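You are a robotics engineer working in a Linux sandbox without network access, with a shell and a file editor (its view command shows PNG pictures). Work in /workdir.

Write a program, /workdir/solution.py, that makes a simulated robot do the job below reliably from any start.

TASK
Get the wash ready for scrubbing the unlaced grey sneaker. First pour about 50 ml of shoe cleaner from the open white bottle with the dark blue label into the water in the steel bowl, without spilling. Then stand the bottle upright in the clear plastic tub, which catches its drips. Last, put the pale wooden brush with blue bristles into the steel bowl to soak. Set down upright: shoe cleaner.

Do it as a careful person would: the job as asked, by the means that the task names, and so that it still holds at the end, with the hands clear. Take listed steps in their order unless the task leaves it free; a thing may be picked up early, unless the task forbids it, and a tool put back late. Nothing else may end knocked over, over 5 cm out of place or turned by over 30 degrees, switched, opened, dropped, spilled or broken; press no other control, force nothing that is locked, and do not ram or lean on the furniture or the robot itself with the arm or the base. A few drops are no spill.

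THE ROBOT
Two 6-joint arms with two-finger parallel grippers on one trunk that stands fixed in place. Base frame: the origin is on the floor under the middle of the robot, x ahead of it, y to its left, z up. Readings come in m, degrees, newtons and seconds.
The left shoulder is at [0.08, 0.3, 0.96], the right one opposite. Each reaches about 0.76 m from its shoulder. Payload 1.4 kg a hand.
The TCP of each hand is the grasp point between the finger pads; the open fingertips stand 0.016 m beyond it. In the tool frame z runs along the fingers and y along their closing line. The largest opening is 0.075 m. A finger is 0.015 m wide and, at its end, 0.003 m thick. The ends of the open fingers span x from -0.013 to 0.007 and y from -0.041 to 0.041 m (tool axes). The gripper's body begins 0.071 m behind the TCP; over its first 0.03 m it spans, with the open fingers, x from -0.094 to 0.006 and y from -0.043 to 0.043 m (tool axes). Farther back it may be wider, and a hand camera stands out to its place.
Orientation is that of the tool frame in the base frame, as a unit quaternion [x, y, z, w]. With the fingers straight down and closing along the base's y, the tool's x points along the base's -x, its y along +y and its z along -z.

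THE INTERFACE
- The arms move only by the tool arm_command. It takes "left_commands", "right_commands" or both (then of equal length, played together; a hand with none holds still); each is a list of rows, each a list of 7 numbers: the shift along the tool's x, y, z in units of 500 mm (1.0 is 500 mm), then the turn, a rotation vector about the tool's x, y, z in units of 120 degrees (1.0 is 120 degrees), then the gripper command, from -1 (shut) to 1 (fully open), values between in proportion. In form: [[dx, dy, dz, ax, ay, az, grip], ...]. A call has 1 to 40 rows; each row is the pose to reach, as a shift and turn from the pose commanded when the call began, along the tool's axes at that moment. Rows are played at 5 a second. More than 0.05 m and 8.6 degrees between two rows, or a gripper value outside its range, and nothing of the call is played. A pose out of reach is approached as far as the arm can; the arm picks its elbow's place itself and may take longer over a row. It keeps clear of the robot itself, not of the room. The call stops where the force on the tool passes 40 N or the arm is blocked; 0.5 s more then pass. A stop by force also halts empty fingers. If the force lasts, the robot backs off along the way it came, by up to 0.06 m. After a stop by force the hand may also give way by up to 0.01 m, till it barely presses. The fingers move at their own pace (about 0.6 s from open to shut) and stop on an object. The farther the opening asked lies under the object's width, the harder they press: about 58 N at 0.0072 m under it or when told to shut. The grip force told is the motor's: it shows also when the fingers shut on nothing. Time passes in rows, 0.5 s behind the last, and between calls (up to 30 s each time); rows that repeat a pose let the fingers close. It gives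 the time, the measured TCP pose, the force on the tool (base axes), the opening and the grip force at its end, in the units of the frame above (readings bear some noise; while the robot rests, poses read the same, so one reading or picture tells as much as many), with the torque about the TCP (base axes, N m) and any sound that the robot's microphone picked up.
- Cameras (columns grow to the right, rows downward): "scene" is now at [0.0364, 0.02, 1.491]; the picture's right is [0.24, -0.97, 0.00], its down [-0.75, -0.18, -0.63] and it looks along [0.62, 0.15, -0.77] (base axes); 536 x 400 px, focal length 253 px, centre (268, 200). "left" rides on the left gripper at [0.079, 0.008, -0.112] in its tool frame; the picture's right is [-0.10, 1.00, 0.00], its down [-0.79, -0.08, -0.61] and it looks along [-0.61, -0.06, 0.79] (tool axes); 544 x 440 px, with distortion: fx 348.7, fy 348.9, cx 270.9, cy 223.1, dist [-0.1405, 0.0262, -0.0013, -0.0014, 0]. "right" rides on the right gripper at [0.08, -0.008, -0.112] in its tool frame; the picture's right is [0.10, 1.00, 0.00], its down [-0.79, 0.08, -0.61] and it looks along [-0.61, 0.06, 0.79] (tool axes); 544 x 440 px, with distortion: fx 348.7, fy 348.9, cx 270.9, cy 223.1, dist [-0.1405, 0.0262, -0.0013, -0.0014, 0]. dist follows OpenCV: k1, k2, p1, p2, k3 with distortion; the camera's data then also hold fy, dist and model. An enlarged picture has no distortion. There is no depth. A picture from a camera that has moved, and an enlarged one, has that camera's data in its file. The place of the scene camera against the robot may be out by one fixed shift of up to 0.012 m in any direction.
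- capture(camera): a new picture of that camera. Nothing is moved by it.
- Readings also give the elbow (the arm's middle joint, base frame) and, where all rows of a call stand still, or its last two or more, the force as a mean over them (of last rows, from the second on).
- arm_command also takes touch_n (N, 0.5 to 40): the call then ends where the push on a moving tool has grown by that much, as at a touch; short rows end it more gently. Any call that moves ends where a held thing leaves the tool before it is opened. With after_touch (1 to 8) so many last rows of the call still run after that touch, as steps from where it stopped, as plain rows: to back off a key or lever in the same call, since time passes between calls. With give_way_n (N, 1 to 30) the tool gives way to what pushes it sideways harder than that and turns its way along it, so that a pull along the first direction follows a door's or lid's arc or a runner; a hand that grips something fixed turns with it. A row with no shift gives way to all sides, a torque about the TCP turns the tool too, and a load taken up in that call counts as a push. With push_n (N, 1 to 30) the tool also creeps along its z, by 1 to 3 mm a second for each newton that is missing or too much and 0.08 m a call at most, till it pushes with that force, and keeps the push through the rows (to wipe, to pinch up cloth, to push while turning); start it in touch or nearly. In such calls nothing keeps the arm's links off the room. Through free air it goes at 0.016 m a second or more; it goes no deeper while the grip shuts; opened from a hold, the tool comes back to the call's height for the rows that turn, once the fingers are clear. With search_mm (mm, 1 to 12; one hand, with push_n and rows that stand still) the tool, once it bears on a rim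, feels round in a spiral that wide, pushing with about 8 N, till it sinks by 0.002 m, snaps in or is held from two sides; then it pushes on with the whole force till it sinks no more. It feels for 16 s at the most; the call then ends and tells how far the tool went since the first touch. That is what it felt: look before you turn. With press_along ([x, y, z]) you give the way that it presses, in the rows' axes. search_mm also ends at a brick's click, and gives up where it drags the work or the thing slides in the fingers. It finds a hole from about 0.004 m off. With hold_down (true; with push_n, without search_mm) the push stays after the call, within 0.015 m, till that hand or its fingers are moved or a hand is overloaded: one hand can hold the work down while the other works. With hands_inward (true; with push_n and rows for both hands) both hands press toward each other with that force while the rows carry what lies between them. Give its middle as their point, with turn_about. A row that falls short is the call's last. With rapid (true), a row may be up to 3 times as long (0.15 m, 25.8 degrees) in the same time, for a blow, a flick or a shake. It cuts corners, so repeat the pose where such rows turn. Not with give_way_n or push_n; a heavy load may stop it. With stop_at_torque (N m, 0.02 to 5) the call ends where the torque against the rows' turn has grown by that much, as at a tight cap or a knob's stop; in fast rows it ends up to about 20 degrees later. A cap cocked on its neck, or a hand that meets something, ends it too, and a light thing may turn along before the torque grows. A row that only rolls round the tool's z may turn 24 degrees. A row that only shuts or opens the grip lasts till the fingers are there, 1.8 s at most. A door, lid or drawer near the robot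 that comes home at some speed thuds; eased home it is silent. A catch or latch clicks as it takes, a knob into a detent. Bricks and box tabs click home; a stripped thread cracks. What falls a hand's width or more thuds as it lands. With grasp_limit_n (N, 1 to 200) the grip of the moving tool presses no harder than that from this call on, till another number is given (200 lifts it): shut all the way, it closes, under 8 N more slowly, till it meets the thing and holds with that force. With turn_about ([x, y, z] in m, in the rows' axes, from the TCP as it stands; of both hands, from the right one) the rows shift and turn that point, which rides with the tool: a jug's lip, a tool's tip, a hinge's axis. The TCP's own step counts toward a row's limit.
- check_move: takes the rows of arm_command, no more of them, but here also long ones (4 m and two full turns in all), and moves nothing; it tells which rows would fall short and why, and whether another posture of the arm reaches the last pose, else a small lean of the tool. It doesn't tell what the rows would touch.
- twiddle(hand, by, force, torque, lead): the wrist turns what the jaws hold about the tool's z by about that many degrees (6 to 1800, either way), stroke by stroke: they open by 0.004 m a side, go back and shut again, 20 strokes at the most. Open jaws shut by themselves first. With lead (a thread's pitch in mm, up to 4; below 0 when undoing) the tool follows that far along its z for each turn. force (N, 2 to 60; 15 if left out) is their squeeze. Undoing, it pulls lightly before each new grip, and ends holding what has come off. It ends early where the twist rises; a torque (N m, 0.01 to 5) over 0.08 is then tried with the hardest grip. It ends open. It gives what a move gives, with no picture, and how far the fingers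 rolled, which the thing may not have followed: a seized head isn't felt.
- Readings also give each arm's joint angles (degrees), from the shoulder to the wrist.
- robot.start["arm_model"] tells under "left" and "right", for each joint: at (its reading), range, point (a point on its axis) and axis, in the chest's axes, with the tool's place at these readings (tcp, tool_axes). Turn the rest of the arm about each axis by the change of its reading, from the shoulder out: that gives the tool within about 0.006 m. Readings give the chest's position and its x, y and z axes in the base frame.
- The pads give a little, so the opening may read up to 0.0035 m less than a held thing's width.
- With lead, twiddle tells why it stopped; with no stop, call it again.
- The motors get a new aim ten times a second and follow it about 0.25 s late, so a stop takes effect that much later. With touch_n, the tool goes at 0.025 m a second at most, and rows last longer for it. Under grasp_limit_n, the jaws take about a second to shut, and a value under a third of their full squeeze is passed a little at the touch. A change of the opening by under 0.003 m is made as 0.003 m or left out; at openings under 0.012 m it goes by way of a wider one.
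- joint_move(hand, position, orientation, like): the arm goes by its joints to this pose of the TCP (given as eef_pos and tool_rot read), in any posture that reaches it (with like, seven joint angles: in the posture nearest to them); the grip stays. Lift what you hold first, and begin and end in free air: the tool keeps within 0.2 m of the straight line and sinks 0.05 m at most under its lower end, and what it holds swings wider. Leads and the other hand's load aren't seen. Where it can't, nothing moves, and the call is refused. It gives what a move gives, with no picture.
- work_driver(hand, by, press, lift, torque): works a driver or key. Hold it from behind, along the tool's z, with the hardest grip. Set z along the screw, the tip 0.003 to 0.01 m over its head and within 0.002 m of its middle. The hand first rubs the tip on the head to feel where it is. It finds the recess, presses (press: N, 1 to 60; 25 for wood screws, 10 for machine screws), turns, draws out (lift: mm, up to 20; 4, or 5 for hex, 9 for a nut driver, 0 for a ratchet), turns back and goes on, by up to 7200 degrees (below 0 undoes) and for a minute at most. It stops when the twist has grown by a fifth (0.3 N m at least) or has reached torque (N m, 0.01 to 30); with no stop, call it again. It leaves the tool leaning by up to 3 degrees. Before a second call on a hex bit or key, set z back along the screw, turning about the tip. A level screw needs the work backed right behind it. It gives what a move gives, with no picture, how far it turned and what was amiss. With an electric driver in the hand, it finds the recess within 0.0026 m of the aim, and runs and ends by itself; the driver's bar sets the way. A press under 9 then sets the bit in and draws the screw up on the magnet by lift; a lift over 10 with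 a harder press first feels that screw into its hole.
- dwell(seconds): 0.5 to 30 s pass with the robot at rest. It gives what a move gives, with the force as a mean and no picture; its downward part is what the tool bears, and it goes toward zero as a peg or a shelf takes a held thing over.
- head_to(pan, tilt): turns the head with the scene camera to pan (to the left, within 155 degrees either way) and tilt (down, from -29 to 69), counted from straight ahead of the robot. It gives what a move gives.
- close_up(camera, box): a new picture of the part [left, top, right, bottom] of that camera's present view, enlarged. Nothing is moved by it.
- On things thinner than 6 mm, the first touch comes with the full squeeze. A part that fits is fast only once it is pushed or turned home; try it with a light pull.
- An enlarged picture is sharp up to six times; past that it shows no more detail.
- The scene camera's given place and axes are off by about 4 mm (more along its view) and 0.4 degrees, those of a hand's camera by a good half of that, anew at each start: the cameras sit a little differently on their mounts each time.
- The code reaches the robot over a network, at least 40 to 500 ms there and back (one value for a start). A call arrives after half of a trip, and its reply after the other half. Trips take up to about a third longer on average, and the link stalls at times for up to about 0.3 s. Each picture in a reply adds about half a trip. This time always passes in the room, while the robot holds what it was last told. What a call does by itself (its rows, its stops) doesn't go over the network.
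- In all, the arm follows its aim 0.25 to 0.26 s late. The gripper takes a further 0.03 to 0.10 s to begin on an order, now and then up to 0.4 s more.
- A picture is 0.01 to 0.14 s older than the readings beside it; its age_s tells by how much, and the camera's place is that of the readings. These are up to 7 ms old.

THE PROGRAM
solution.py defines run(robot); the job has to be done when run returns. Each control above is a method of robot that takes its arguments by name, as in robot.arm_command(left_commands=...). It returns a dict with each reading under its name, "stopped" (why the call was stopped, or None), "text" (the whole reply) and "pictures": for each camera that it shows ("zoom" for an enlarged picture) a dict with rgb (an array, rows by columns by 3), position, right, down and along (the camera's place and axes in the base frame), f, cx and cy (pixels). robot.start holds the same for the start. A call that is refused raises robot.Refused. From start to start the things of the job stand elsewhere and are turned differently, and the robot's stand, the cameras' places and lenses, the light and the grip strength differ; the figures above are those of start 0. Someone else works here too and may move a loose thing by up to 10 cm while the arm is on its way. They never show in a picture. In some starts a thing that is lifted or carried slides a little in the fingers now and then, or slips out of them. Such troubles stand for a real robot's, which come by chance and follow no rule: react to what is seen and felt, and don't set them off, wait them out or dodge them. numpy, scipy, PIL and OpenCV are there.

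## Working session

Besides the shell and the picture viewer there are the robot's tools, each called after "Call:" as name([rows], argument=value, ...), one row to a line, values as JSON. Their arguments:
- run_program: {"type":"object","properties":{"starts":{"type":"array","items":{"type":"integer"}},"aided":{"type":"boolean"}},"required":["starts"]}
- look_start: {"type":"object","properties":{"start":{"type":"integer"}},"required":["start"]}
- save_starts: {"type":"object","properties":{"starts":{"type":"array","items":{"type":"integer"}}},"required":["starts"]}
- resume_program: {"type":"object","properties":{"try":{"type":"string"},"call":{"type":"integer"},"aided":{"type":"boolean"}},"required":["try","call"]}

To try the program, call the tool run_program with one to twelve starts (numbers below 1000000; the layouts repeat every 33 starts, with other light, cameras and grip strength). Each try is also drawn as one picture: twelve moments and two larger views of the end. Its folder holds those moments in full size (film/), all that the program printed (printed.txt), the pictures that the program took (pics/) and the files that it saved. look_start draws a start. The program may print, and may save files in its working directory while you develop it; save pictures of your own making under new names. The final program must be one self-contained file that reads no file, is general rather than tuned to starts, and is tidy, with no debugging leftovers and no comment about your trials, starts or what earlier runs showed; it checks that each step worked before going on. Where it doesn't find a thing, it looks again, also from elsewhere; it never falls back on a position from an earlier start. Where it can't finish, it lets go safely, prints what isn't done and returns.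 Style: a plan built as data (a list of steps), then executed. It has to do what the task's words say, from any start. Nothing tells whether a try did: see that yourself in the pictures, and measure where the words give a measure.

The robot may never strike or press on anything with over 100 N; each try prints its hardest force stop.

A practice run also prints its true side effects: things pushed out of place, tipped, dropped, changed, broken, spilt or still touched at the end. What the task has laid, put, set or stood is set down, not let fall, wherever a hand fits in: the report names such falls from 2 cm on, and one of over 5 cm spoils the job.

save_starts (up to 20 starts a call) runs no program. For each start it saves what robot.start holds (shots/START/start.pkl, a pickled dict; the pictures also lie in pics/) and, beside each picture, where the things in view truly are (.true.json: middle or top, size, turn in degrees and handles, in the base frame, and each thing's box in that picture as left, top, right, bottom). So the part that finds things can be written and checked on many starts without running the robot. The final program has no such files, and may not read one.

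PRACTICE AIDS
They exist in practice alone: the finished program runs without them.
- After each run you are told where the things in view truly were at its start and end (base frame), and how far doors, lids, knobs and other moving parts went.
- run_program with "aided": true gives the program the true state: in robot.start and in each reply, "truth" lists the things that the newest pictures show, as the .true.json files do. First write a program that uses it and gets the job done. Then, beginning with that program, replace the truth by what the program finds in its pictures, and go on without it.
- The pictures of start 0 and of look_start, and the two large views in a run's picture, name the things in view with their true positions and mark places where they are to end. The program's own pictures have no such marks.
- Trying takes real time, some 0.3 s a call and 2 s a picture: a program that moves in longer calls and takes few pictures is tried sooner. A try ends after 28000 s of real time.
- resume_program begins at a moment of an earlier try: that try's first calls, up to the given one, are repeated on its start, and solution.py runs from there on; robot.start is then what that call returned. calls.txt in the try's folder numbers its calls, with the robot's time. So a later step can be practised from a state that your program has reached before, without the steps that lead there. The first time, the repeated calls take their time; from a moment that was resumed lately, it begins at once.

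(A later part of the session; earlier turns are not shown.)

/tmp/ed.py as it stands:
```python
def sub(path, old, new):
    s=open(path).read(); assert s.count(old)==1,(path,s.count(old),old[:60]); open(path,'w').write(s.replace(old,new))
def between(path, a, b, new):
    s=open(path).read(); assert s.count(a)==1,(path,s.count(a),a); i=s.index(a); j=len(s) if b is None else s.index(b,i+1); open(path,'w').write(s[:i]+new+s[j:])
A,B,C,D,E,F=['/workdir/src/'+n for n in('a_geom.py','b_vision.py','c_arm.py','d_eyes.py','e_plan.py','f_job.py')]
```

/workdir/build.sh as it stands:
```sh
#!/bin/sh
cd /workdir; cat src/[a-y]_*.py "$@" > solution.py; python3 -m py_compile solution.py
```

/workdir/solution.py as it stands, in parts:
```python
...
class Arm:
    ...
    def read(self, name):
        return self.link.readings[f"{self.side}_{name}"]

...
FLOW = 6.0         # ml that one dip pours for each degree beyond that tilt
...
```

```bash
cd /workdir && cat src/e_*.py
```

```text
# ---------------------------------------------------------------- choosing poses

# point: the TCP from the thing's foot, in base axes; short: how far the TCP may end from the thing's middle
Grasp = namedtuple("Grasp", "arm point rot width short")
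ROOMY, TIGHT = 0.02, 0.004             # gaps to other things: ample, and the least allowed
FIRST_ROLL, LAST_ROLL = 45.0, 112.0    # degrees of wrist roll between which the pour takes place


def choose(options, gap_of, least=TIGHT):
    """Of (cost, option) pairs the one with most room for its cost, or None; costs count as lost gap."""
    best, best_score = None, -np.inf
    for cost, option in sorted(options, key=lambda pair: pair[0]):
        if ROOMY - cost <= best_score:
            break
        gap = gap_of(option)
        if gap >= least and min(gap, ROOMY) - cost > best_score:
            best, best_score = option, min(gap, ROOMY) - cost
    return best


def choose_grasp(options, gap_of, thing):
    """As choose, but shunning the ways in which the hand has failed to come in to the thing."""
    def failures(grasp):
        return sum(failed.arm is grasp.arm and np.linalg.norm(turn_between(failed.rot, grasp.rot)) < 0.25
                   for failed in thing.failed_grasps)

    return choose([(cost + 0.004 * failures(grasp) ** 2, grasp) for cost, grasp in options], gap_of)


def gap_along(arm, poses, things, hold=None):
    """The least gap on straight lines through poses; minus infinity if they are too far out or too close in."""
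    path = arm.path_through(poses, step=0.015 if hold else 0.04)
    if path is None or (path @ ELBOW).max() > TIGHTEST_ELBOW - np.radians(12.0):
        return -np.inf
    return arm.clearance(path, things, hold)


def raised(arm, pose, by, spare=0.0):
    """A pose higher up, drawn in toward the arm's base as far as is needed for so much bend to spare at the elbow."""
    def drawn_in(distance):
        return pose[0] + by * UP - distance * heading(arm.bearing(pose[0])), pose[1]

    def reached(distance):
        joints = arm.solve(*drawn_in(distance))
        return joints is not None and joints @ ELBOW > STRAIGHTEST_ELBOW + np.radians(spare)

    short, enough = 0.0, 0.0 if reached(0.0) else 0.1
    while enough - short > 0.001:
        middle = (short + enough) / 2
        short, enough = (short, middle) if reached(middle) else (middle, enough)
    return drawn_in(enough)


def lifted(arm, pose, by):
    """A pose higher up, and not at full stretch, where the arm follows poorly."""
    return raised(arm, pose, by, spare=3.0)


def way_out(arm, pose):
    """From a grasp, the poses that take the open fingers off the thing and then well clear of it."""
    near, far = ((pose[0] - back * pose[1][:, 2], pose[1]) for back in (0.07, 0.12))
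    return [lifted(arm, near, 0.0), lifted(arm, far, 0.05)]


def grasp_pose(grasp, thing):
    """The pose of a grasp, or as near to it as the arm reaches."""
    return raised(grasp.arm, (thing.foot + grasp.point, grasp.rot), 0.0)


def hold_at(pose, thing, width):
    """How a thing lies in a hand that shuts on it at this pose: as it stands, but centred between the pads."""
    tcp, rot = pose
    yaw = azimuth(np.cross(rot[:, 1], UP))
    if len(thing.yaws) > 1:
        yaw += (thing.yaw - yaw + 90.0) % 180.0 - 90.0
    aside = (at_height(thing.foot, tcp[2]) - tcp) @ rot[:, 1]
    return Hold(thing, (thing.foot - tcp) @ rot - [0.0, aside, 0.0], rot.T @ yawed(yaw), width)


def grasp_gap(grasp, thing, others, fully=True):
    """Room for the open hand to come in to a grasp; unless it is to be reached fully, it may fall short."""
    if fully and grasp.arm.solve(thing.foot + grasp.point, grasp.rot) is None:
        return -np.inf
    pose = grasp_pose(grasp, thing)
    if apart(pose[0], thing.foot) > grasp.short:
        return -np.inf
    return gap_along(grasp.arm, [pose, *way_out(grasp.arm, pose)], others)


def standing_pose(arm, hold, foot, swing, tip=0.0):
    """The hand's pose that has a held thing at a place, the fingers swung from the arm's bearing.

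    The thing is upright, or tipped by some degrees toward the arm, which then reaches farther.
    """
    rot = yawed(arm.bearing(foot) + swing) @ turn([0.0, -np.radians(tip), 0.0]) @ hold.rot.T
    return foot + 0.03 * np.radians(tip) * UP - rot @ hold.foot, rot


def set_down_poses(arm, hold, foot, others, over, tips=(0,)):
    """Poses so high over a place and on it, for standing a held thing there and backing away; or None."""
    def gap(pose):
        if arm.solve(pose[0] + over * UP, pose[1]) is None:
            return -np.inf
        return min(gap_along(arm, [pose, raised(arm, pose, over)], others, hold),
                   gap_along(arm, [pose, *way_out(arm, pose)], others))

    pose = choose([(2e-4 * abs(swing) + 0.002 * tip, standing_pose(arm, hold, foot, swing, tip))
                   for swing, tip in product((0, -10, 10, -20, 20, -35, 35), tips)], gap)
    return pose and [raised(arm, pose, over), pose]


def tub_poses(arm, hold, tub, others):
    """Poses over the tub and in it, for standing the held bottle there; or None."""
    others = [thing for thing in others if thing is not tub]
    return set_down_poses(arm, hold, tub.foot + 0.003 * UP, others, over=0.06, tips=(0, 2, 4, 6))


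def body_grasp(arm, bottle, others):
    """A side grasp for pouring, low enough in pitch for the stream to miss the fingers; or None."""
    grips, options = [(22.0, 0.108, 0.0), (17.0, 0.114, 0.003), (12.0, 0.12, 0.007)], []
    for (pitch, height, cost), swing in product(grips, (0, -10, 10, -20, 20, -30, 30)):
        rot = tool_axes(arm.bearing(bottle.foot) + swing, pitch)
        options.append((cost + 2e-4 * abs(swing), Grasp(arm, height * UP, rot, 0.061, 0.01)))
    return choose_grasp(options, lambda grasp: grasp_gap(grasp, bottle, others), bottle)


def neck_grasp(arms, bottle, others, tub=None):
    """A grasp of the neck, which reaches farther and keeps the hand above the other things; or None.

    Given a tub, it is one from which that hand can stand the bottle there.
    """
    def gap(grasp):
        hold = hold_at(grasp_pose(grasp, bottle), bottle, grasp.width)
        suits = tub is None or tub_poses(grasp.arm, hold, tub, others)
        return grasp_gap(grasp, bottle, others, fully=False) if suits else -np.inf

    options = []
    for arm, pitch, swing in product(arms, (28, 20, 16, 13, 11, 9, 7, 4, 0, -5), (0, -15, 15)):
        rot = tool_axes(arm.bearing(bottle.foot) + swing, pitch)
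        grasp = Grasp(arm, 0.18 * UP + 0.004 * at_height(rot[:, 2], 0.0), rot, 0.025, 0.022)
        short = apart(grasp_pose(grasp, bottle)[0], bottle.foot + grasp.point)
        options.append((2e-4 * (28 - pitch + abs(swing)) + 0.8 * short + 60.0 * short ** 2, grasp))
    return choose_grasp(options, gap, bottle)


def brush_grasp(arms, brush, others, bowl=None, offsets=(0.0,)):
    """A grasp across the brush's block, at one of some offsets from its middle; or None.

    Given a bowl, it is one from which that hand has room to lay the brush in.
    """
    def gap(grasp):
        room = grasp_gap(grasp, brush, others)
        if bowl is None or room < TIGHT:
            return room
        poses = soaking_poses(grasp.arm, hold_at(grasp_pose(grasp, brush), brush, grasp.width), bowl, others)
        room_in_bowl = gap_along(grasp.arm, poses, others) if poses else 0.0
        return min(room, room_in_bowl) if room_in_bowl > 3 * TIGHT else -np.inf

    options, leans, skews = [], (0, -10, 10, -20, 20), (0, -12, 12)
    for arm, end, offset, pitch, lean, skew in product(arms, (0, 180), offsets, range(90, 30, -10), leans, skews):
        point = (0.028 if brush.roll else 0.036) * UP - offset * heading(brush.yaw + end)
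        cost = 5e-5 * abs(pitch - 70) + 3e-4 * abs(lean) + 4e-4 * abs(skew) + 0.2 * offset
        cost += 0.025 * apart(arm.base, (bowl or brush).foot)
        rot = tool_axes(brush.yaw + end + skew, pitch, lean)
        options.append((cost, Grasp(arm, point, rot, brush.width, 0.015 + offset)))
    return choose_grasp(options, gap, brush)


def in_the_open(arm, others, by):
    """A pose so much higher, and as far aside as the held thing needs to get out from under the others."""
    def gap(pose):
        halfway = raised(arm, ((tcp + pose[0]) / 2, rot), 0.0)
        return gap_along(arm, [halfway, pose, lifted(arm, pose, 0.08)], others, arm.hold)

    tcp, rot = arm.pose
    straight = lifted(arm, (tcp, rot), by)
    if gap(straight) > 0.01:
        return straight
    options = [(0.003 + 0.1 * aside, lifted(arm, (tcp + aside * heading(angle), rot), by))
               for aside, angle in product((0.015, 0.03, 0.045), range(0, 360, 30))]
    return choose([(0.0, straight)] + options, gap, least=-ROOMY) or straight


def carrying_poses(arm, goal, others):
    """The way for a held thing to a pose, no higher than the things in between need; or None."""
    start = in_the_open(arm, others, 0.0)
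    above_goal = start[0][2] - goal[0][2]
    options = [(0.08 * by, [start, lifted(arm, start, by), raised(arm, goal, max(0.0, above_goal + by)), goal])
               for by in (0.0, 0.02, 0.04, 0.065, 0.09, 0.12)]
    return choose(options, lambda poses: gap_along(arm, poses, others, arm.hold), least=0.0)


def free_places(bare, thing, others):
    """Places on bare table with room for a thing."""
    room = cv2.distanceTransform(cv2.medianBlur(np.uint8(bare), 3), cv2.DIST_L2, 5) * CELL
    reach = (np.linalg.norm(thing.balls[:, :2], axis=1) + thing.balls[:, 3]).max()
    places = GRID[::5, ::5][room[::5, ::5] > reach + 0.008]
    for other in others:
        places = places[other.distance(places + 0.7 * other.height * UP) > reach + 0.03]
    return places


def rolled(pose, degrees):
    """A pose after rolling the wrist alone, to the left."""
    rot = pose[1] @ yawed(-degrees)
    return pose[0] + pose[1] @ ROLL_AXIS - rot @ ROLL_AXIS, rot


def pouring_poses(arm, hold, bowl, others):
    """The way from upright beside the bowl to where rolling the wrist alone pours into it; or None."""
    def gap(poses):
        rolls = np.linspace(0.0, LAST_ROLL - FIRST_ROLL, 4)[1:]
        return gap_along(arm, poses + [rolled(poses[-1], roll) for roll in rolls], others, hold)

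    mouth = hold.foot + hold.thing.height * hold.rot[:, 2]
    options = []
    for swing, short, higher in product((0, -10, 10, -20, 20), (0.0, 0.015, 0.03), (0.0, 0.01, 0.022)):
        towards = arm.bearing(bowl.foot) + swing
        rot, left = tool_axes(towards, 0.0, -90.0), heading(towards + 90.0)
        aim = bowl.foot + (0.175 + higher) * UP - 0.018 * left - short * heading(towards)
        leaning = rolled((aim - rot @ mouth, rot), FIRST_ROLL - 90.0)
        upright = lifted(arm, standing_pose(arm, hold, at_height(aim - 0.11 * left, TABLE), 0.0), 0.11)
        cost = 2e-4 * abs(swing) + 0.3 * short + 0.6 * higher
        options.append((cost, [upright, lifted(arm, leaning, 0.025), leaning]))
    return choose(options, gap)


def soaking_poses(arm, hold, bowl, others):
    """Poses over the bowl and in it, with the held brush just afloat and as level as the reach allows; or None."""
    def gap(pose):
        return -np.inf if arm.solve(*pose) is None else gap_along(arm, [pose, raised(arm, pose, 0.1)], others)

    bearing, options = arm.bearing(bowl.foot), []
    for steeper, short, swing in product((0, 10, -10, 20, -20), (0.0, 0.008), (0, -25, 25)):
        lie = yawed(bearing + swing) @ turn([0.0, np.radians(steeper), 0.0])
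        middle = bowl.foot + (bowl.level + 0.008 + 0.03 * abs(lie[2, 0])) * UP - short * heading(bearing)
        foot = middle - hold.thing.height / 2 * lie[:, 2]
        rot = lie @ hold.rot.T
        options.append((1e-4 * abs(swing) + 3e-4 * abs(steeper) + 0.4 * short, (foot - rot @ hold.foot, rot)))
    pose = choose(options, gap)
    return pose and [raised(arm, pose, 0.1), pose]
```

```bash
cd /workdir && cat src/f_*.py
```

```text
# ---------------------------------------------------------------- the job

# back: how many steps to go back after trouble; needless: tells when the step can be left out
Step = namedtuple("Step", "goal action arguments back needless", defaults=((), 0, lambda: False))
MOST_TROUBLES, MOST_REPEATS = 20, 7
AMOUNT = 50.0      # ml to pour
EMPTYING = 16.0    # ml that leave the bottle for each degree that its tilt of first flow grows
FLOW = 6.0         # ml that one dip pours for each degree beyond that tilt
DIP = np.array([-8, -7, -5, -3, -1, 0, 0, 0, 0, -2, -5] + [-8] * 9)    # each row's degrees from a dip's deepest


class Job:
    def __init__(self, robot):
        self.link = Link(robot)
        self.left, self.right = self.arms = Arm(self.link, "left"), Arm(self.link, "right")
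        self.bottle, self.bowl, self.tub, self.brush = self.things = Bottle(), Bowl(), Tub(), Brush()
        self.eyes = Eyes(self.link, self.arms, self.things)
        self.shifting = self.afloat = False
        self.taken = set()
        self.levels, self.poured, self.deepest = [], 0.0, FIRST_ROLL

    def plan(self):
        bottle, brush = self.bottle, self.brush
        return [
            Step("find the things", self.look_round),
            Step("measure the right arm against them", self.measure, (self.right,)),
            Step("measure the left arm against them", self.measure, (self.left,)),
            Step("bring the bottle within reach", self.shift,
                 (bottle, self.pouring_grasp, self.neck_grasp, self.right, 0.68), 0, self.dosed),
            Step("take the bottle", self.take, (bottle, self.pouring_grasp), 1, self.dosed),
            Step("pour the cleaner into the bowl", self.pour, (), 2, self.dosed),
            Step("hold the bottle for the tub", self.take, (bottle, self.standing_grasp), 0, self.in_tub),
            Step("stand the bottle in the tub", self.stand_in_tub, (), 1, self.in_tub),
            Step("bring the brush within reach", self.shift,
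                 (brush, self.soaking_grasp, self.any_brush_grasp, self.left, 0.48), 0, self.soaking),
            Step("take the brush", self.take, (brush, self.soaking_grasp), 1, self.soaking),
            Step("put the brush into the bowl", self.soak, (), 2, self.soaking),
            Step("leave the bottle standing in the tub", self.expect_in_tub, (), 5),
        ]

    # what has been done

    def dosed(self):
        return self.poured >= AMOUNT - 3.0

    def in_tub(self):
        out = box_distance(self.bottle.foot - self.tub.foot, self.tub.yaw, self.tub.length, self.tub.width)
        return not self.carrier(self.bottle) and out < -0.035

    def soaking(self):
        return self.afloat

    # helpers

    def others(self, *apart_from):
        return [thing for thing in self.eyes.standing if thing not in apart_from]

    def carrier(self, thing):
        return next((arm for arm in self.arms if arm.hold and arm.hold.thing is thing), None)

    def pouring_grasp(self, bottle):
        return body_grasp(self.right, bottle, self.others(self.bottle))

    def neck_grasp(self, bottle):
        return neck_grasp(self.arms, bottle, self.others(self.bottle))

    def standing_grasp(self, bottle):
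        return neck_grasp(self.arms, bottle, self.others(self.bottle), self.tub)

    def soaking_grasp(self, brush):
        return brush_grasp(self.arms, brush, self.others(self.brush), self.bowl)

    def any_brush_grasp(self, brush):
        return brush_grasp(self.arms, brush, self.others(self.brush), offsets=(0.0, 0.035))

    def expect_unmoved(self):
        for thing in self.eyes.survey(self.others()):
            raise Trouble(f"the {thing.name} has been moved")

    def expect_sighted(self, arm, thing):
        if not self.eyes.sight(arm, thing):
            raise Trouble(f"the {thing.name} is not where it was")

    def expect_held(self, arm):
        if not arm.gripping:
            raise Trouble(f"the {arm.hold.thing.name} has slipped from the fingers")

    def expect_in_tub(self):
        if not self.in_tub():
            raise Trouble("the bottle does not stand in the tub")

    def park(self, arm):
        """Take an empty hand out from among the things and out of the scene camera's view of them."""
        side = np.sign(arm.base[1])
        goal = arm.base + 0.275 * heading(23.0 * side) + 0.97 * UP, tool_axes(23.0 * side, 88.0)
        way_back, arm.way_back = arm.way_back, []
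        if way_back:
            arm.move(*way_back, speed=0.08)
        if np.linalg.norm(goal[0] - arm.pose[0]) > 0.04:
            arm.travel(goal, self.others())

    def overlook(self, arm, towards):
        """Hold an empty hand where its camera shows the table in a direction."""
        reach = np.clip(apart(towards, arm.base) - 0.16, 0.3, 0.56)
        bearing = arm.bearing(towards)
        arm.travel((arm.base + reach * heading(bearing) + (TABLE + 0.22) * UP, tool_axes(bearing, 55.0)), self.others())

    def carry(self, arm, goal):
        poses = carrying_poses(arm, goal, self.others())
        if poses is None:
            raise Trouble(f"there is no way for the {arm.hold.thing.name}")
        arm.move(*poses)
        self.expect_held(arm)

    def bring(self, arm, target, choose_poses):
        """Carry a held thing to the first of some poses at a target, look again there, and choose them anew."""
        def measured_poses():
            self.eyes.sight_held(arm)
            self.eyes.watch(arm)
            poses = choose_poses(arm, arm.hold, target, self.others())
            if poses is None:
                self.put_aside(arm)
                raise Trouble(f"the hand cannot reach the {target.name} with that grip")
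            return poses

        self.carry(arm, measured_poses()[0])
        self.expect_unmoved()
        return measured_poses()

    def set_down(self, arm, over, pose):
        """Lower a held thing, let it take its own weight, let go, and back away."""
        thing = arm.hold.thing
        arm.settle(*over, within=0.003)
        arm.move(pose, speed=0.05, free=False)
        if arm.pose[0][2] > pose[0][2] + 0.02:
            arm.move(over, speed=0.05, free=False)
            raise Trouble(f"something is in the way of the {thing.name}")
        arm.unload(*raised(arm, pose, -0.004))
        self.leave(arm)
        arm.set_opening(WIDEST)
        self.park(arm)

    def put_aside(self, arm):
        """Stand a held thing on the nearest free place, which may be the one that it was taken from."""
        thing, (foot, _) = arm.hold.thing, arm.held_pose(arm.joints)
        places = [at_height(thing.foot, TABLE), *free_places(self.eyes.bare, thing, self.others())]
        for place in sorted(places, key=lambda place: apart(place, foot)):
            poses = set_down_poses(arm, arm.hold, place, self.others(), over=0.025)
            if poses:
                self.carry(arm, poses[0])
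                self.set_down(arm, *poses)
                return
        raise Trouble(f"there is no free place for the {thing.name}")

    def leave(self, arm):
        """Note that a held thing is now under the hand."""
        thing, (foot, rot) = arm.hold.thing, arm.held_pose(arm.joints)
        thing.foot, thing.yaw, thing.measured = at_height(foot, TABLE), azimuth(rot[:, 0]), False
        arm.hold, arm.way_back = None, way_out(arm, arm.pose)
        arm.expect_load(0.0)

    # steps

    def look_round(self):
        """Find every thing that is in no hand; what is missing is looked for again from elsewhere."""
        def loose():
            things = [self.bottle, self.bowl, self.tub] + [self.brush] * (not self.afloat)
            return [thing for thing in things if not self.carrier(thing)]

        def missing():
            return [thing for thing in loose() if thing.foot is None]

        for arm in self.arms:
            if not arm.hold:
                self.park(arm)
        if self.eyes.view is None:
            self.eyes.face(3.0)
            self.eyes.calibrate(self.bowl)
        self.eyes.survey(loose())
        if self.brush in self.taken and self.brush in loose() and self.bowl.foot is not None:
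            if self.brush.foot is None or apart(self.brush.foot, self.bowl.foot) < self.bowl.radius:
                self.afloat = self.brush.floats_in(self.bowl, self.eyes.close_look(self.bowl, self.bowl.foot))
        for arm, aside in product(self.arms, (0.0, -0.2, 0.2)):
            if missing() and not arm.hold:
                self.overlook(arm, WORK_AREA + [0.1, aside, 0.0])
                picture = self.eyes.through_hand(arm)
                self.park(arm)
                for thing in missing():
                    self.eyes.locate(thing, picture)
        for thing in missing():
            raise Trouble(f"the {thing.name} is not to be seen")

    def measure(self, arm):
        self.overlook(arm, self.bottle.foot)
        self.expect_sighted(arm, self.bottle)
        self.park(arm)

    def shift(self, thing, working_grasp, first_grasp, worker, reach):
        """If no grasp fit for the work reaches a thing, first move it to a free place nearer the working arm."""
        if not self.carrier(thing):
            self.shifting = working_grasp(thing) is None
        if not self.shifting:
            return
        self.take(thing, first_grasp)
        arm, moved = self.carrier(thing), copy(thing)
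        places = sorted(free_places(self.eyes.bare, thing, self.others()),
                        key=lambda place: apart(place, thing.foot) + 3.0 * max(0.0, apart(place, worker.base) - reach))
        for place in places[:80]:
            poses = set_down_poses(arm, arm.hold, place, self.others(), over=0.025)
            if poses:
                moved.foot, moved.yaw = place, azimuth(poses[1][1] @ arm.hold.rot[:, 0])
                if working_grasp(moved):
                    break
        else:
            self.put_aside(arm)
            raise Trouble(f"there is no place for the {thing.name} within reach")
        self.carry(arm, poses[0])
        self.set_down(arm, *poses)
        self.shifting = False
        self.look_round()

    def take(self, thing, find_grasp):
        """Come in to a grasp in stages, looking at each, then shut the fingers and lift a little."""
        if self.carrier(thing):
            return
        grasp = find_grasp(thing)
        if grasp is None:
            raise Trouble(f"no grasp reaches the {thing.name}")
        arm = grasp.arm
        near, far = way_out(arm, grasp_pose(grasp, thing))
        arm.travel(far, self.others())
        self.expect_unmoved()
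        thing.failed_grasps.append(grasp)
        arm.way_back = [far]
        arm.move(near)
        self.expect_sighted(arm, thing)
        arm.way_back = way_out(arm, grasp_pose(grasp, thing))
        arm.settle(*arm.way_back[0], within=0.004)
        arm.move(grasp_pose(grasp, thing), speed=0.04)
        self.eyes.sight(arm, thing)
        arm.settle(*grasp_pose(grasp, thing), within=0.004)
        if apart(arm.pose[0], thing.foot) > grasp.short or abs((arm.pose[0] - thing.foot - grasp.point)[2]) > 0.008:
            raise Trouble(f"the fingers do not get round the {thing.name}")
        arm.set_opening(0.0)
        if abs(arm.read("width") - grasp.width) > 0.008:
            raise Trouble(f"the fingers have missed the {thing.name}")
        thing.failed_grasps.clear()
        self.taken.add(thing)
        arm.hold, arm.way_back = hold_at(arm.pose, thing, arm.read("width")), []
        arm.expect_load(thing.weight, 0.3 * thing.weight)
        arm.move(in_the_open(arm, self.others(), 0.025), speed=0.06)
        self.expect_held(arm)

    def pour(self):
        arm = self.right
        upright, halfway, leaning = self.bring(arm, self.bowl, pouring_poses)
        arm.move(halfway, leaning)
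        arm.settle(*leaning, within=0.006)
        command = arm.command
        try:
            self.dose(arm, command)
        finally:
            if arm.gripping and not arm.adrift:
                arm.roll(command, np.linspace(np.degrees((command - arm.command) @ ROLL), 0.0, 10)[1:])
                arm.move(halfway, upright)

    def calm_water(self, known):
        """Millilitres in the bowl. Stirred water reads high, so a changed reading has to hold for a while."""
        level, last = self.eyes.water(self.bowl), known
        for count in range(6):
            if None not in (level, last) and abs(level - last) < 2.0:
                return level
            self.link.call("dwell", seconds=2.0)
            level, last = self.eyes.water(self.bowl), level if count else None
        raise Trouble("the water's level cannot be read")

    def read_poured(self):
        """Measure how far the water stands over its readings from before the first flow."""
        self.levels.append(self.calm_water(self.levels[-1] if self.levels else None))
        self.poured = self.levels[-1] - np.median([level for level in self.levels if level < self.levels[0] + 6.0])

    def dose(self, arm, leaning):
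        """Pour in short dips of the wrist, each as much deeper as the rise of the water calls for."""
        self.read_poured()
        earlier, self.deepest = self.poured, max(FIRST_ROLL + 10.0, self.deepest - 12.0)
        while not self.dosed():
            if self.deepest > LAST_ROLL:
                raise Trouble("no more cleaner comes out")
            arm.roll(leaning, self.deepest - FIRST_ROLL + DIP)
            self.expect_held(arm)
            self.read_poured()
            dose, missing = self.levels[-1] - self.levels[-2], AMOUNT - self.poured
            wanted = missing / max(1.0, np.ceil(missing / 14.0))
            if self.poured - earlier < 2.5:
                self.deepest += min(4.0, missing / FLOW)
            else:
                self.deepest += dose / EMPTYING + (wanted - dose) / FLOW

    def stand_in_tub(self):
        arm = self.carrier(self.bottle)
        self.set_down(arm, *self.bring(arm, self.tub, tub_poses))
        self.look_round()
        self.expect_in_tub()

    def soak(self):
        arm = self.carrier(self.brush)
        over, afloat = self.bring(arm, self.bowl, soaking_poses)
        arm.settle(*over, within=0.005)
        arm.move(afloat, speed=0.06, free=False)
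        self.leave(arm)
        arm.way_back = [over]
        arm.set_opening(WIDEST)
        self.look_round()
        if not self.afloat:
            raise Trouble("the brush is not in the bowl")

    # trouble

    def steady(self):
        """Take command of stopped arms again, and open the hands that hold nothing."""
        for arm in self.arms:
            if arm.hold and not arm.gripping:
                self.leave(arm)
            if arm.adrift:
                arm.resume()
            if not arm.hold and arm.grip < 1.0:
                arm.set_opening(WIDEST)

    def let_go(self):
        """Stand whatever is still held on a free place, and take the hands away."""
        self.steady()
        for arm in self.arms:
            if arm.gripping:
                self.put_aside(arm)
            else:
                self.park(arm)


def hopeless(troubles):
    return len(troubles) >= MOST_TROUBLES or any(troubles.count(text) >= MOST_REPEATS for text in troubles)


def give_up(job, steps):
    for _ in range(3):
        try:
            job.let_go()
            break
        except Trouble as trouble:
            print(f"Trouble while letting go: {trouble}.")
    print("Not done: " + "; ".join(step.goal for step in steps) + ".")


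def run(robot):
    job = Job(robot)
    plan, index, troubles, shaken = job.plan(), 0, [], False
    while index < len(plan):
        step = plan[index]
        try:
            if shaken:
                job.steady()
                job.look_round()
                index, shaken = index - step.back, False
            else:
                if not step.needless():
                    step.action(*step.arguments)
                index += 1
        except Trouble as trouble:
            troubles.append(f"Trouble while trying to {step.goal}: {trouble}.")
            print(troubles[-1])
            if hopeless(troubles):
                give_up(job, plan[index:])
                return
            shaken = True
    print(f"Done: about {job.poured:.0f} ml poured, the bottle is in the tub, the brush is in the bowl.")
```

```bash
cd /workdir && cat runs/037_start1011/printed.txt; sed -n 85,150p runs/037_start1011/calls.txt | cut -c1-170
```

```text
Trouble while trying to take the bottle: the brush has been moved.
Trouble while trying to pour the cleaner into the bowl: the right arm was stopped: stopped in row 7 (right hand): the held thing left the tool; the commanded pose is now the measured one.
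Trouble while trying to take the bottle: the brush has been moved.
Trouble while trying to stand the bottle in the tub: the brush has been moved.
Trouble while trying to stand the bottle in the tub: the brush is not to be seen.
Trouble while trying to stand the bottle in the tub: the brush is not to be seen.
Trouble while trying to stand the bottle in the tub: the brush is not to be seen.
Trouble while trying to stand the bottle in the tub: the brush is not to be seen.
Trouble while trying to stand the bottle in the tub: the brush is not to be seen.
Trouble while trying to stand the bottle in the tub: the brush is not to be seen.
Trouble while trying to stand the bottle in the tub: the brush is not to be seen.
Not done: stand the bottle in the tub; bring the brush within reach; take the brush; put the brush into the bowl; leave the bottle standing in the tub.
85 168.6 s arm_command
86 168.8 s close_up
87 173.7 s arm_command
88 173.8 s close_up
89 178.8 s arm_command
90 179.0 s close_up
91 183.8 s arm_command
92 184.0 s close_up
93 188.9 s arm_command
94 189.2 s close_up
95 194.1 s arm_command
96 194.3 s close_up
97 199.2 s arm_command
98 199.4 s close_up
99 202.2 s dwell
100 202.4 s close_up
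101 205.3 s dwell
102 205.5 s close_up
103 210.3 s arm_command
104 210.5 s close_up
105 213.4 s dwell
106 213.6 s close_up
107 216.5 s dwell
108 216.7 s close_up
109 221.6 s arm_command
110 221.8 s close_up
111 224.6 s dwell
112 224.8 s close_up
113 227.7 s dwell
114 227.9 s close_up
115 232.8 s arm_command
116 233.0 s close_up
117 235.9 s dwell
118 236.1 s close_up
119 239.0 s dwell
120 239.2 s close_up
121 241.9 s arm_command
122 242.9 s joint_move
123 245.0 s arm_command
124 249.1 s arm_command
125 257.7 s arm_command
126 257.9 s close_up
127 258.3 s close_up
128 259.3 s close_up
129 259.8 s close_up
130 260.7 s close_up
131 265.6 s arm_command
132 265.8 s capture
133 270.7 s arm_command
134 271.2 s close_up
135 271.5 s close_up
136 271.9 s close_up
137 278.7 s arm_command
138 278.9 s close_up
139 279.8 s close_up
140 280.3 s close_up
141 280.6 s close_up
142 281.3 s close_up
143 287.9 s arm_command
144 288.1 s close_up
145 289.0 s close_up
146 289.4 s close_up
147 290.4 s close_up
148 297.6 s arm_command
149 297.8 s close_up
150 298.7 s close_up
```

```bash
cd /workdir && python3 - <<'E'
exec(open('/tmp/ed.py').read())
sub(F,"self.deepest += min(4.0, missing / FLOW)","self.deepest += np.clip(missing / FLOW, 1.0, 4.0)")
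E
./build.sh && awk 'length>120' solution.py; wc -l solution.py; diff runs/037_start231/solution.py solution.py; rm -rf src_038; cp -r src src_038
```

```text
1580 solution.py
467,468c467,468
<         pale, blue, light = np.moveaxis([from_above(picture, height) for height in (0.01, 0.036)], 1, 0)
<         wood = ramp(-blue, 0.1, 0.22) * ramp(light, 0.15, 0.4) * ramp(-pale, -0.36, -0.28)
---
>         _, blue, light = np.moveaxis([from_above(picture, height) for height in (0.01, 0.036)], 1, 0)
>         wood = ramp(-blue, 0.08, 0.2) * ramp(blue, -0.9, -0.6) * ramp(light, 0.15, 0.4)
477,478c477,478
<     def blue_share(self, picture, place):
<         """How much of a line round the bristles' tips shows blue."""
---
>     def colour_shares(self, picture, place):
>         """How much of a line round the block shows yellowish wood, and how much of one round the tips shows blue."""
480,481c480,482
<         tips = self.tuft[1] * [1.0, 0.92, 0.87] @ rot.T + middle
<         return (picture.sample(picture.project(tips @ yawed(place.yaw).T + place.foot)[None])[0] @ BLUE > 0.5).mean()
---
>         lines = np.stack([self.block[0] * [0.95, 0.9, 0.7], self.tuft[1] * [1.0, 0.92, 0.75]]) @ rot.T + middle
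>         block, tips = picture.sample(picture.project(lines @ yawed(place.yaw).T + place.foot)) @ BLUE
>         return (block < -0.08).mean(), (tips > 0.4).mean()
484,485c485,487
<         """Of the ways that the brush can lie, keep the one with blue bristles whose outline agrees best."""
<         kept, best, best_share = self.roll, None, 0.0
---
>         """Of the ways that the brush can lie, keep the one whose outline and colours agree best."""
>         kept, best, best_score = self.roll, None, 0.0
>         overhead = unit(picture.eye - foot)[2] > 0.91    # so that the block may hide the bristles
488,489c490,493
<             if place and place.share > best_share and self.blue_share(picture, place) > 0.03:
<                 kept, best, best_share = self.roll, place, place.share
---
>             wood, blue = self.colour_shares(picture, place) if place else (0.0, 0.0)
>             score = place.share + 0.3 * (wood + blue) if wood > 0.15 and (blue > 0.03 or overhead) else 0.0
>             if score > best_score:
>                 kept, best, best_score = self.roll, place, score
1497c1501
<                 self.deepest += min(4.0, missing / FLOW)
---
>                 self.deepest += np.clip(missing / FLOW, 1.0, 4.0)
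```

Call:
run_program(starts=[1011,2000,2001,2002,2003,2004,2005,2006,2007,2008,2009,2010])

```text
start 1011: the program ran to its end; ended at 277 s after 137 calls; force stops 0; side effects: none; picture: runs/038_start1011/film.png
truly, at the start (base frame, m): shoe cleaner bottle middle [0.689, -0.022, 0.844], turned -32.0 degrees; steel bowl middle [0.445, 0.206, 0.793], turned -130.0 degrees; plastic tub middle [0.6, -0.148, 0.77], turned -64.0 degrees; wooden block brush middle [0.354, -0.025, 0.772], turned 21.0 degrees; shoelace middle [0.43, 0.479, 0.752]; unlaced sneaker middle [0.613, 0.35, 0.814], turned 157.0 degrees; horsehair brush middle [0.791, 0.267, 0.771], turned 1.0 degrees
truly, at the end (base frame, m): shoe cleaner bottle middle [0.598, -0.148, 0.848], turned -29.0 degrees; steel bowl middle [0.445, 0.206, 0.793], turned -130.0 degrees; plastic tub middle [0.6, -0.148, 0.77], turned -65.0 degrees; wooden block brush middle [0.445, 0.204, 0.801], turned -12.0 degrees; shoelace middle [0.43, 0.479, 0.752]; unlaced sneaker middle [0.613, 0.35, 0.814], turned 157.0 degrees
Done: about 51 ml poured, the bottle is in the tub, the brush is in the bowl.

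start 2000: the program ran to its end; ended at 281 s after 144 calls; force stops 0; side effects: none; picture: runs/038_start2000/film.png
truly, at the start (base frame, m): shoe cleaner bottle middle [0.675, -0.013, 0.844], turned 22.0 degrees; steel bowl middle [0.498, 0.117, 0.793], turned -145.0 degrees; plastic tub middle [0.708, -0.241, 0.77], turned -131.0 degrees; wooden block brush middle [0.544, -0.1, 0.772], turned 2.0 degrees; shoelace middle [0.501, 0.408, 0.752]; unlaced sneaker middle [0.684, 0.279, 0.814], turned 157.0 degrees
truly, at the end (base frame, m): shoe cleaner bottle middle [0.71, -0.24, 0.848], turned 13.0 degrees; steel bowl middle [0.498, 0.117, 0.793], turned -145.0 degrees; plastic tub middle [0.708, -0.241, 0.77], turned -131.0 degrees; wooden block brush middle [0.501, 0.113, 0.801], turned -25.0 degrees; shoelace middle [0.501, 0.408, 0.752]; unlaced sneaker middle [0.684, 0.279, 0.814], turned 157.0 degrees
Done: about 50 ml poured, the bottle is in the tub, the brush is in the bowl.

start 2001: the program ran to its end; ended at 361 s after 163 calls; force stops 0; side effects: none; picture: runs/038_start2001/film.png
truly, at the start (base frame, m): shoe cleaner bottle middle [0.689, -0.022, 0.844], turned -32.0 degrees; steel bowl middle [0.445, 0.206, 0.793], turned -130.0 degrees; plastic tub middle [0.6, -0.148, 0.77], turned -64.0 degrees; wooden block brush middle [0.354, -0.025, 0.772], turned 21.0 degrees; shoelace middle [0.43, 0.479, 0.752]; unlaced sneaker middle [0.613, 0.35, 0.814], turned 157.0 degrees; horsehair brush middle [0.791, 0.267, 0.771], turned 1.0 degrees
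truly, at the end (base frame, m): shoe cleaner bottle middle [0.609, -0.152, 0.848], turned -38.0 degrees; steel bowl middle [0.445, 0.206, 0.793], turned -130.0 degrees; plastic tub middle [0.6, -0.149, 0.77], turned -65.0 degrees; wooden block brush middle [0.348, 0.07, 0.772], turned 18.0 degrees
Trouble while trying to pour the cleaner into the bowl: the hand cannot reach the steel bowl with that grip.
Trouble while trying to take the brush: the brush is not where it was.
Trouble while trying to take the brush: the left arm does not follow.
Trouble while trying to take the brush: joint_move was refused: it found no way there; nothing moved.
Trouble while trying to take the brush: joint_move was refused: it found no way there; nothing moved.
Trouble while trying to take the brush: joint_move was refused: it found no way there; nothing moved.
Trouble while trying to take the brush: joint_move was refused: it found no way there; nothing moved.
Trouble while trying to take the brush: joint_move was refused: it found no way there; nothing moved.
Trouble while trying to take the brush: joint_move was refused: it found no way there; nothing moved.
Trouble while trying to take the brush: joint_move was refused: it found no way there; nothing moved.
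Trouble while letting go: joint_move was refused: it found no way there; nothing moved.
Trouble while letting go: joint_move was refused: it found no way there; nothing moved.
Trouble while letting go: joint_move was refused: it found no way there; nothing moved.
Not done: take the brush; put the brush into the bowl; leave the bottle standing in the tub.

start 2002: the program ran to its end; ended at 250 s after 140 calls; force stops 0; side effects: none; picture: runs/038_start2002/film.png
truly, at the start (base frame, m): shoe cleaner bottle middle [0.627, 0.049, 0.844], turned 26.0 degrees; steel bowl middle [0.488, 0.136, 0.793], turned -50.0 degrees; plastic tub middle [0.716, -0.061, 0.77], turned 44.0 degrees; wooden block brush middle [0.441, -0.104, 0.772], turned -57.0 degrees; shoelace middle [0.43, 0.479, 0.752]; unlaced sneaker middle [0.613, 0.35, 0.814], turned 157.0 degrees; horsehair brush middle [0.791, 0.267, 0.771], turned 1.0 degrees
truly, at the end (base frame, m): shoe cleaner bottle middle [0.711, -0.062, 0.848], turned 14.0 degrees; steel bowl middle [0.488, 0.136, 0.793], turned -50.0 degrees; plastic tub middle [0.716, -0.061, 0.77], turned 44.0 degrees; wooden block brush middle [0.493, 0.131, 0.801], turned -20.0 degrees; shoelace middle [0.43, 0.479, 0.752]; unlaced sneaker middle [0.613, 0.35, 0.814], turned 157.0 degrees
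Done: about 48 ml poured, the bottle is in the tub, the brush is in the bowl.

start 2003: the program ran to its end; ended at 281 s after 150 calls; force stops 0; side effects: none; picture: runs/038_start2003/film.png
truly, at the start (base frame, m): shoe cleaner bottle middle [0.705, -0.006, 0.844], turned -13.0 degrees; steel bowl middle [0.474, 0.237, 0.793], turned -52.0 degrees; plastic tub middle [0.581, -0.111, 0.77], turned -110.0 degrees; wooden block brush middle [0.407, 0.0, 0.772], turned -130.0 degrees; shoelace middle [0.465, 0.514, 0.752]; unlaced sneaker middle [0.648, 0.385, 0.814], turned 157.0 degrees; horsehair brush middle [0.826, 0.303, 0.771], turned 1.0 degrees
truly, at the end (base frame, m): shoe cleaner bottle middle [0.581, -0.111, 0.848], turned 12.0 degrees; steel bowl middle [0.474, 0.237, 0.793], turned -52.0 degrees; plastic tub middle [0.581, -0.111, 0.77], turned -110.0 degrees; wooden block brush middle [0.476, 0.242, 0.801], turned 170.0 degrees; shoelace middle [0.465, 0.514, 0.752]; unlaced sneaker middle [0.648, 0.385, 0.814], turned 157.0 degrees
Done: about 51 ml poured, the bottle is in the tub, the brush is in the bowl.

start 2004: the program ran to its end; ended at 338 s after 158 calls; force stops 0; side effects: none; picture: runs/038_start2004/film.png
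truly, at the start (base frame, m): shoe cleaner bottle middle [0.7, 0.144, 0.844], turned 74.0 degrees; steel bowl middle [0.494, 0.215, 0.793], turned 123.0 degrees; plastic tub middle [0.598, -0.054, 0.77], turned 38.0 degrees; wooden block brush middle [0.402, -0.019, 0.772], turned 161.0 degrees; shoelace middle [0.465, 0.514, 0.752]; unlaced sneaker middle [0.648, 0.385, 0.814], turned 157.0 degrees; horsehair brush middle [0.826, 0.303, 0.771], turned 1.0 degrees
truly, at the end (base frame, m): shoe cleaner bottle middle [0.602, -0.053, 0.848], turned 63.0 degrees; steel bowl middle [0.494, 0.215, 0.793], turned 123.0 degrees; plastic tub middle [0.598, -0.054, 0.77], turned 38.0 degrees; wooden block brush middle [0.498, 0.218, 0.801], turned 168.0 degrees; shoelace middle [0.465, 0.514, 0.752]; unlaced sneaker middle [0.648, 0.385, 0.814], turned 157.0 degrees
Done: about 50 ml poured, the bottle is in the tub, the brush is in the bowl.

start 2005: the program ran to its end; ended at 342 s after 154 calls; force stops 0; side effects: none; picture: runs/038_start2005/film.png
truly, at the start (base frame, m): shoe cleaner bottle middle [0.748, 0.03, 0.844], turned -132.0 degrees; steel bowl middle [0.522, 0.181, 0.793], turned 129.0 degrees; plastic tub middle [0.61, -0.151, 0.77], turned 43.0 degrees; wooden block brush middle [0.465, -0.023, 0.772], turned 99.0 degrees; shoelace middle [0.501, 0.479, 0.752]; unlaced sneaker middle [0.684, 0.35, 0.814], turned 157.0 degrees
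truly, at the end (base frame, m): shoe cleaner bottle middle [0.611, -0.15, 0.848], turned -148.0 degrees; steel bowl middle [0.522, 0.181, 0.793], turned 129.0 degrees; plastic tub middle [0.61, -0.151, 0.77], turned 43.0 degrees; wooden block brush middle [0.525, 0.182, 0.801], turned 165.0 degrees; shoelace middle [0.501, 0.479, 0.752]; unlaced sneaker middle [0.684, 0.35, 0.814], turned 157.0 degrees
Done: about 50 ml poured, the bottle is in the tub, the brush is in the bowl.

start 2006: the program ran to its end; ended at 430 s after 174 calls; force stops 0; side effects: none; picture: runs/038_start2006/film.png
truly, at the start (base frame, m): shoe cleaner bottle middle [0.752, 0.037, 0.844], turned -160.0 degrees; steel bowl middle [0.578, 0.21, 0.793], turned -48.0 degrees; plastic tub middle [0.767, -0.234, 0.77], turned 47.0 degrees; wooden block brush middle [0.577, -0.01, 0.772], turned 58.0 degrees; shoelace middle [0.571, 0.479, 0.752]; unlaced sneaker middle [0.754, 0.35, 0.814], turned 157.0 degrees
truly, at the end (base frame, m): shoe cleaner bottle middle [0.768, -0.234, 0.848], turned 172.0 degrees; steel bowl middle [0.578, 0.21, 0.793], turned -48.0 degrees; plastic tub middle [0.767, -0.234, 0.77], turned 47.0 degrees; wooden block brush middle [0.571, 0.209, 0.801], turned -5.0 degrees; shoelace middle [0.571, 0.479, 0.752]
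truly, parts that move: small spray bottle trigger turns from 0 (shut) to 20 (open) degrees: -0 at the start, -0 to -0 on the way, -0 at the end
Trouble while trying to bring the bottle within reach: the left arm was stopped: stopped in row 7 (left hand): the held thing left the tool; the commanded pose is now the measured one.
Done: about 49 ml poured, the bottle is in the tub, the brush is in the bowl.

start 2007: the program ran to its end; ended at 266 s after 137 calls; force stops 0; side effects: none; picture: runs/038_start2007/film.png
truly, at the start (base frame, m): shoe cleaner bottle middle [0.755, -0.03, 0.844], turned -162.0 degrees; steel bowl middle [0.487, 0.227, 0.793], turned 46.0 degrees; plastic tub middle [0.629, -0.15, 0.77], turned -147.0 degrees; wooden block brush middle [0.576, 0.019, 0.772], turned 123.0 degrees; shoelace middle [0.501, 0.479, 0.752]; unlaced sneaker middle [0.684, 0.35, 0.814], turned 157.0 degrees
truly, at the end (base frame, m): shoe cleaner bottle middle [0.631, -0.151, 0.848], turned -169.0 degrees; steel bowl middle [0.487, 0.227, 0.793], turned 46.0 degrees; plastic tub middle [0.629, -0.15, 0.77], turned -147.0 degrees; wooden block brush middle [0.495, 0.22, 0.801], turned 172.0 degrees; shoelace middle [0.501, 0.479, 0.752]; unlaced sneaker middle [0.684, 0.35, 0.814], turned 157.0 degrees
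Done: about 48 ml poured, the bottle is in the tub, the brush is in the bowl.

start 2008: the program ran to its end; ended at 304 s after 150 calls; force stops 0; side effects: none; picture: runs/038_start2008/film.png
truly, at the start (base frame, m): shoe cleaner bottle middle [0.747, 0.064, 0.844], turned -153.0 degrees; steel bowl middle [0.539, 0.113, 0.793], turned -129.0 degrees; plastic tub middle [0.711, -0.104, 0.77], turned -32.0 degrees; wooden block brush middle [0.434, -0.038, 0.772], turned 176.0 degrees; shoelace middle [0.501, 0.408, 0.752]; unlaced sneaker middle [0.684, 0.279, 0.814], turned 157.0 degrees
truly, at the end (base frame, m): shoe cleaner bottle middle [0.709, -0.103, 0.848], turned -177.0 degrees; steel bowl middle [0.539, 0.113, 0.793], turned -129.0 degrees; plastic tub middle [0.711, -0.104, 0.77], turned -32.0 degrees; wooden block brush middle [0.541, 0.119, 0.801], turned 159.0 degrees; shoelace middle [0.501, 0.408, 0.752]; unlaced sneaker middle [0.684, 0.279, 0.814], turned 157.0 degrees
Done: about 49 ml poured, the bottle is in the tub, the brush is in the bowl.

start 2009: the program ran to its end; ended at 291 s after 151 calls; force stops 0; side effects: none; picture: runs/038_start2009/film.png
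truly, at the start (base frame, m): shoe cleaner bottle middle [0.684, 0.138, 0.844], turned -115.0 degrees; steel bowl middle [0.503, 0.2, 0.793], turned -123.0 degrees; plastic tub middle [0.635, -0.191, 0.77], turned 91.0 degrees; wooden block brush middle [0.412, 0.025, 0.772], turned -13.0 degrees; shoelace middle [0.465, 0.514, 0.752]; unlaced sneaker middle [0.648, 0.385, 0.814], turned 157.0 degrees; horsehair brush middle [0.826, 0.303, 0.771], turned 1.0 degrees
truly, at the end (base frame, m): shoe cleaner bottle middle [0.635, -0.191, 0.848], turned -145.0 degrees; steel bowl middle [0.503, 0.2, 0.793], turned -123.0 degrees; plastic tub middle [0.635, -0.191, 0.77], turned 91.0 degrees; wooden block brush middle [0.505, 0.196, 0.801], turned -12.0 degrees; shoelace middle [0.465, 0.514, 0.752]; unlaced sneaker middle [0.648, 0.385, 0.814], turned 157.0 degrees
Done: about 51 ml poured, the bottle is in the tub, the brush is in the bowl.

start 2010: the program ran to its end; ended at 314 s after 138 calls; force stops 0; side effects: none; picture: runs/038_start2010/film.png
truly, at the start (base frame, m): shoe cleaner bottle middle [0.771, -0.065, 0.844], turned -20.0 degrees; steel bowl middle [0.503, 0.132, 0.793], turned -154.0 degrees; plastic tub middle [0.707, -0.322, 0.77], turned -3.0 degrees; wooden block brush middle [0.566, -0.101, 0.772], turned -143.0 degrees; shoelace middle [0.501, 0.408, 0.752]; unlaced sneaker middle [0.684, 0.279, 0.814], turned 157.0 degrees
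truly, at the end (base frame, m): shoe cleaner bottle middle [0.703, -0.32, 0.848], turned -40.0 degrees; steel bowl middle [0.503, 0.132, 0.793], turned -154.0 degrees; plastic tub middle [0.707, -0.322, 0.77], turned -3.0 degrees; wooden block brush middle [0.505, 0.137, 0.801], turned -136.0 degrees; shoelace middle [0.501, 0.408, 0.752]; unlaced sneaker middle [0.684, 0.279, 0.814], turned 157.0 degrees
truly, parts that move: small spray bottle trigger turns from 0 (shut) to 20 (open) degrees: -0 at the start, -0 to -0 on the way, -0 at the end
Done: about 49 ml poured, the bottle is in the tub, the brush is in the bowl.
```

```bash
cd /workdir; ls runs/038_start2001 runs/038_start2001/film; ls runs/038_start2001/pics | tail -30; tail -45 runs/038_start2001/calls.txt
```

```text
runs/038_start2001:
calls.txt
film
film.png
pics
printed.txt
solution.py

runs/038_start2001/film:
00_0s.png
01_15s.png
02_43s.png
03_62s.png
04_85s.png
05_111s.png
06_133s.png
07_175s.png
08_209s.png
09_246s.png
10_306s.png
11_361s.png
163_zoom.json
163_zoom.png
164_zoom.json
164_zoom.png
165_zoom.json
165_zoom.png
166_zoom.json
166_zoom.png
167_zoom.json
167_zoom.png
168_zoom.json
168_zoom.png
169_zoom.json
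169_zoom.png
171_left.json
171_left.png
175_zoom.json
175_zoom.png
176_zoom.json
176_zoom.png
179_zoom.json
179_zoom.png
180_zoom.json
180_zoom.png
181_zoom.json
181_zoom.png
182_zoom.json
182_zoom.png
184_left.json
184_left.png
109 261.6 s dwell
110 262.0 s close_up
111 265.1 s dwell
112 265.5 s close_up
113 268.4 s arm_command
114 273.6 s arm_command
115 273.9 s capture
116 274.9 s close_up
117 282.0 s arm_command
118 282.4 s close_up
119 283.2 s capture
120 284.1 s close_up
121 286.3 s arm_command
122 289.8 s arm_command
123 292.5 s arm_command
124 294.6 s arm_command
125 299.1 s arm_command
126 305.8 s arm_command
127 306.3 s close_up
128 307.0 s close_up
129 313.7 s arm_command
130 314.1 s close_up
131 314.8 s close_up
132 315.5 s close_up
133 316.2 s close_up
134 317.3 s close_up
135 318.0 s close_up
136 318.6 s close_up
137 321.9 s arm_command
138 322.3 s capture
139 328.1 s arm_command
140 334.3 s arm_command
141 334.7 s close_up
142 335.7 s close_up
143 343.5 s arm_command
144 344.0 s close_up
145 344.9 s close_up
146 345.5 s close_up
147 346.5 s close_up
148 348.4 s arm_command
149 348.8 s capture
150 352.4 s arm_command
151 353.9 s arm_command
152 355.4 s arm_command
153 357.1 s arm_command
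```

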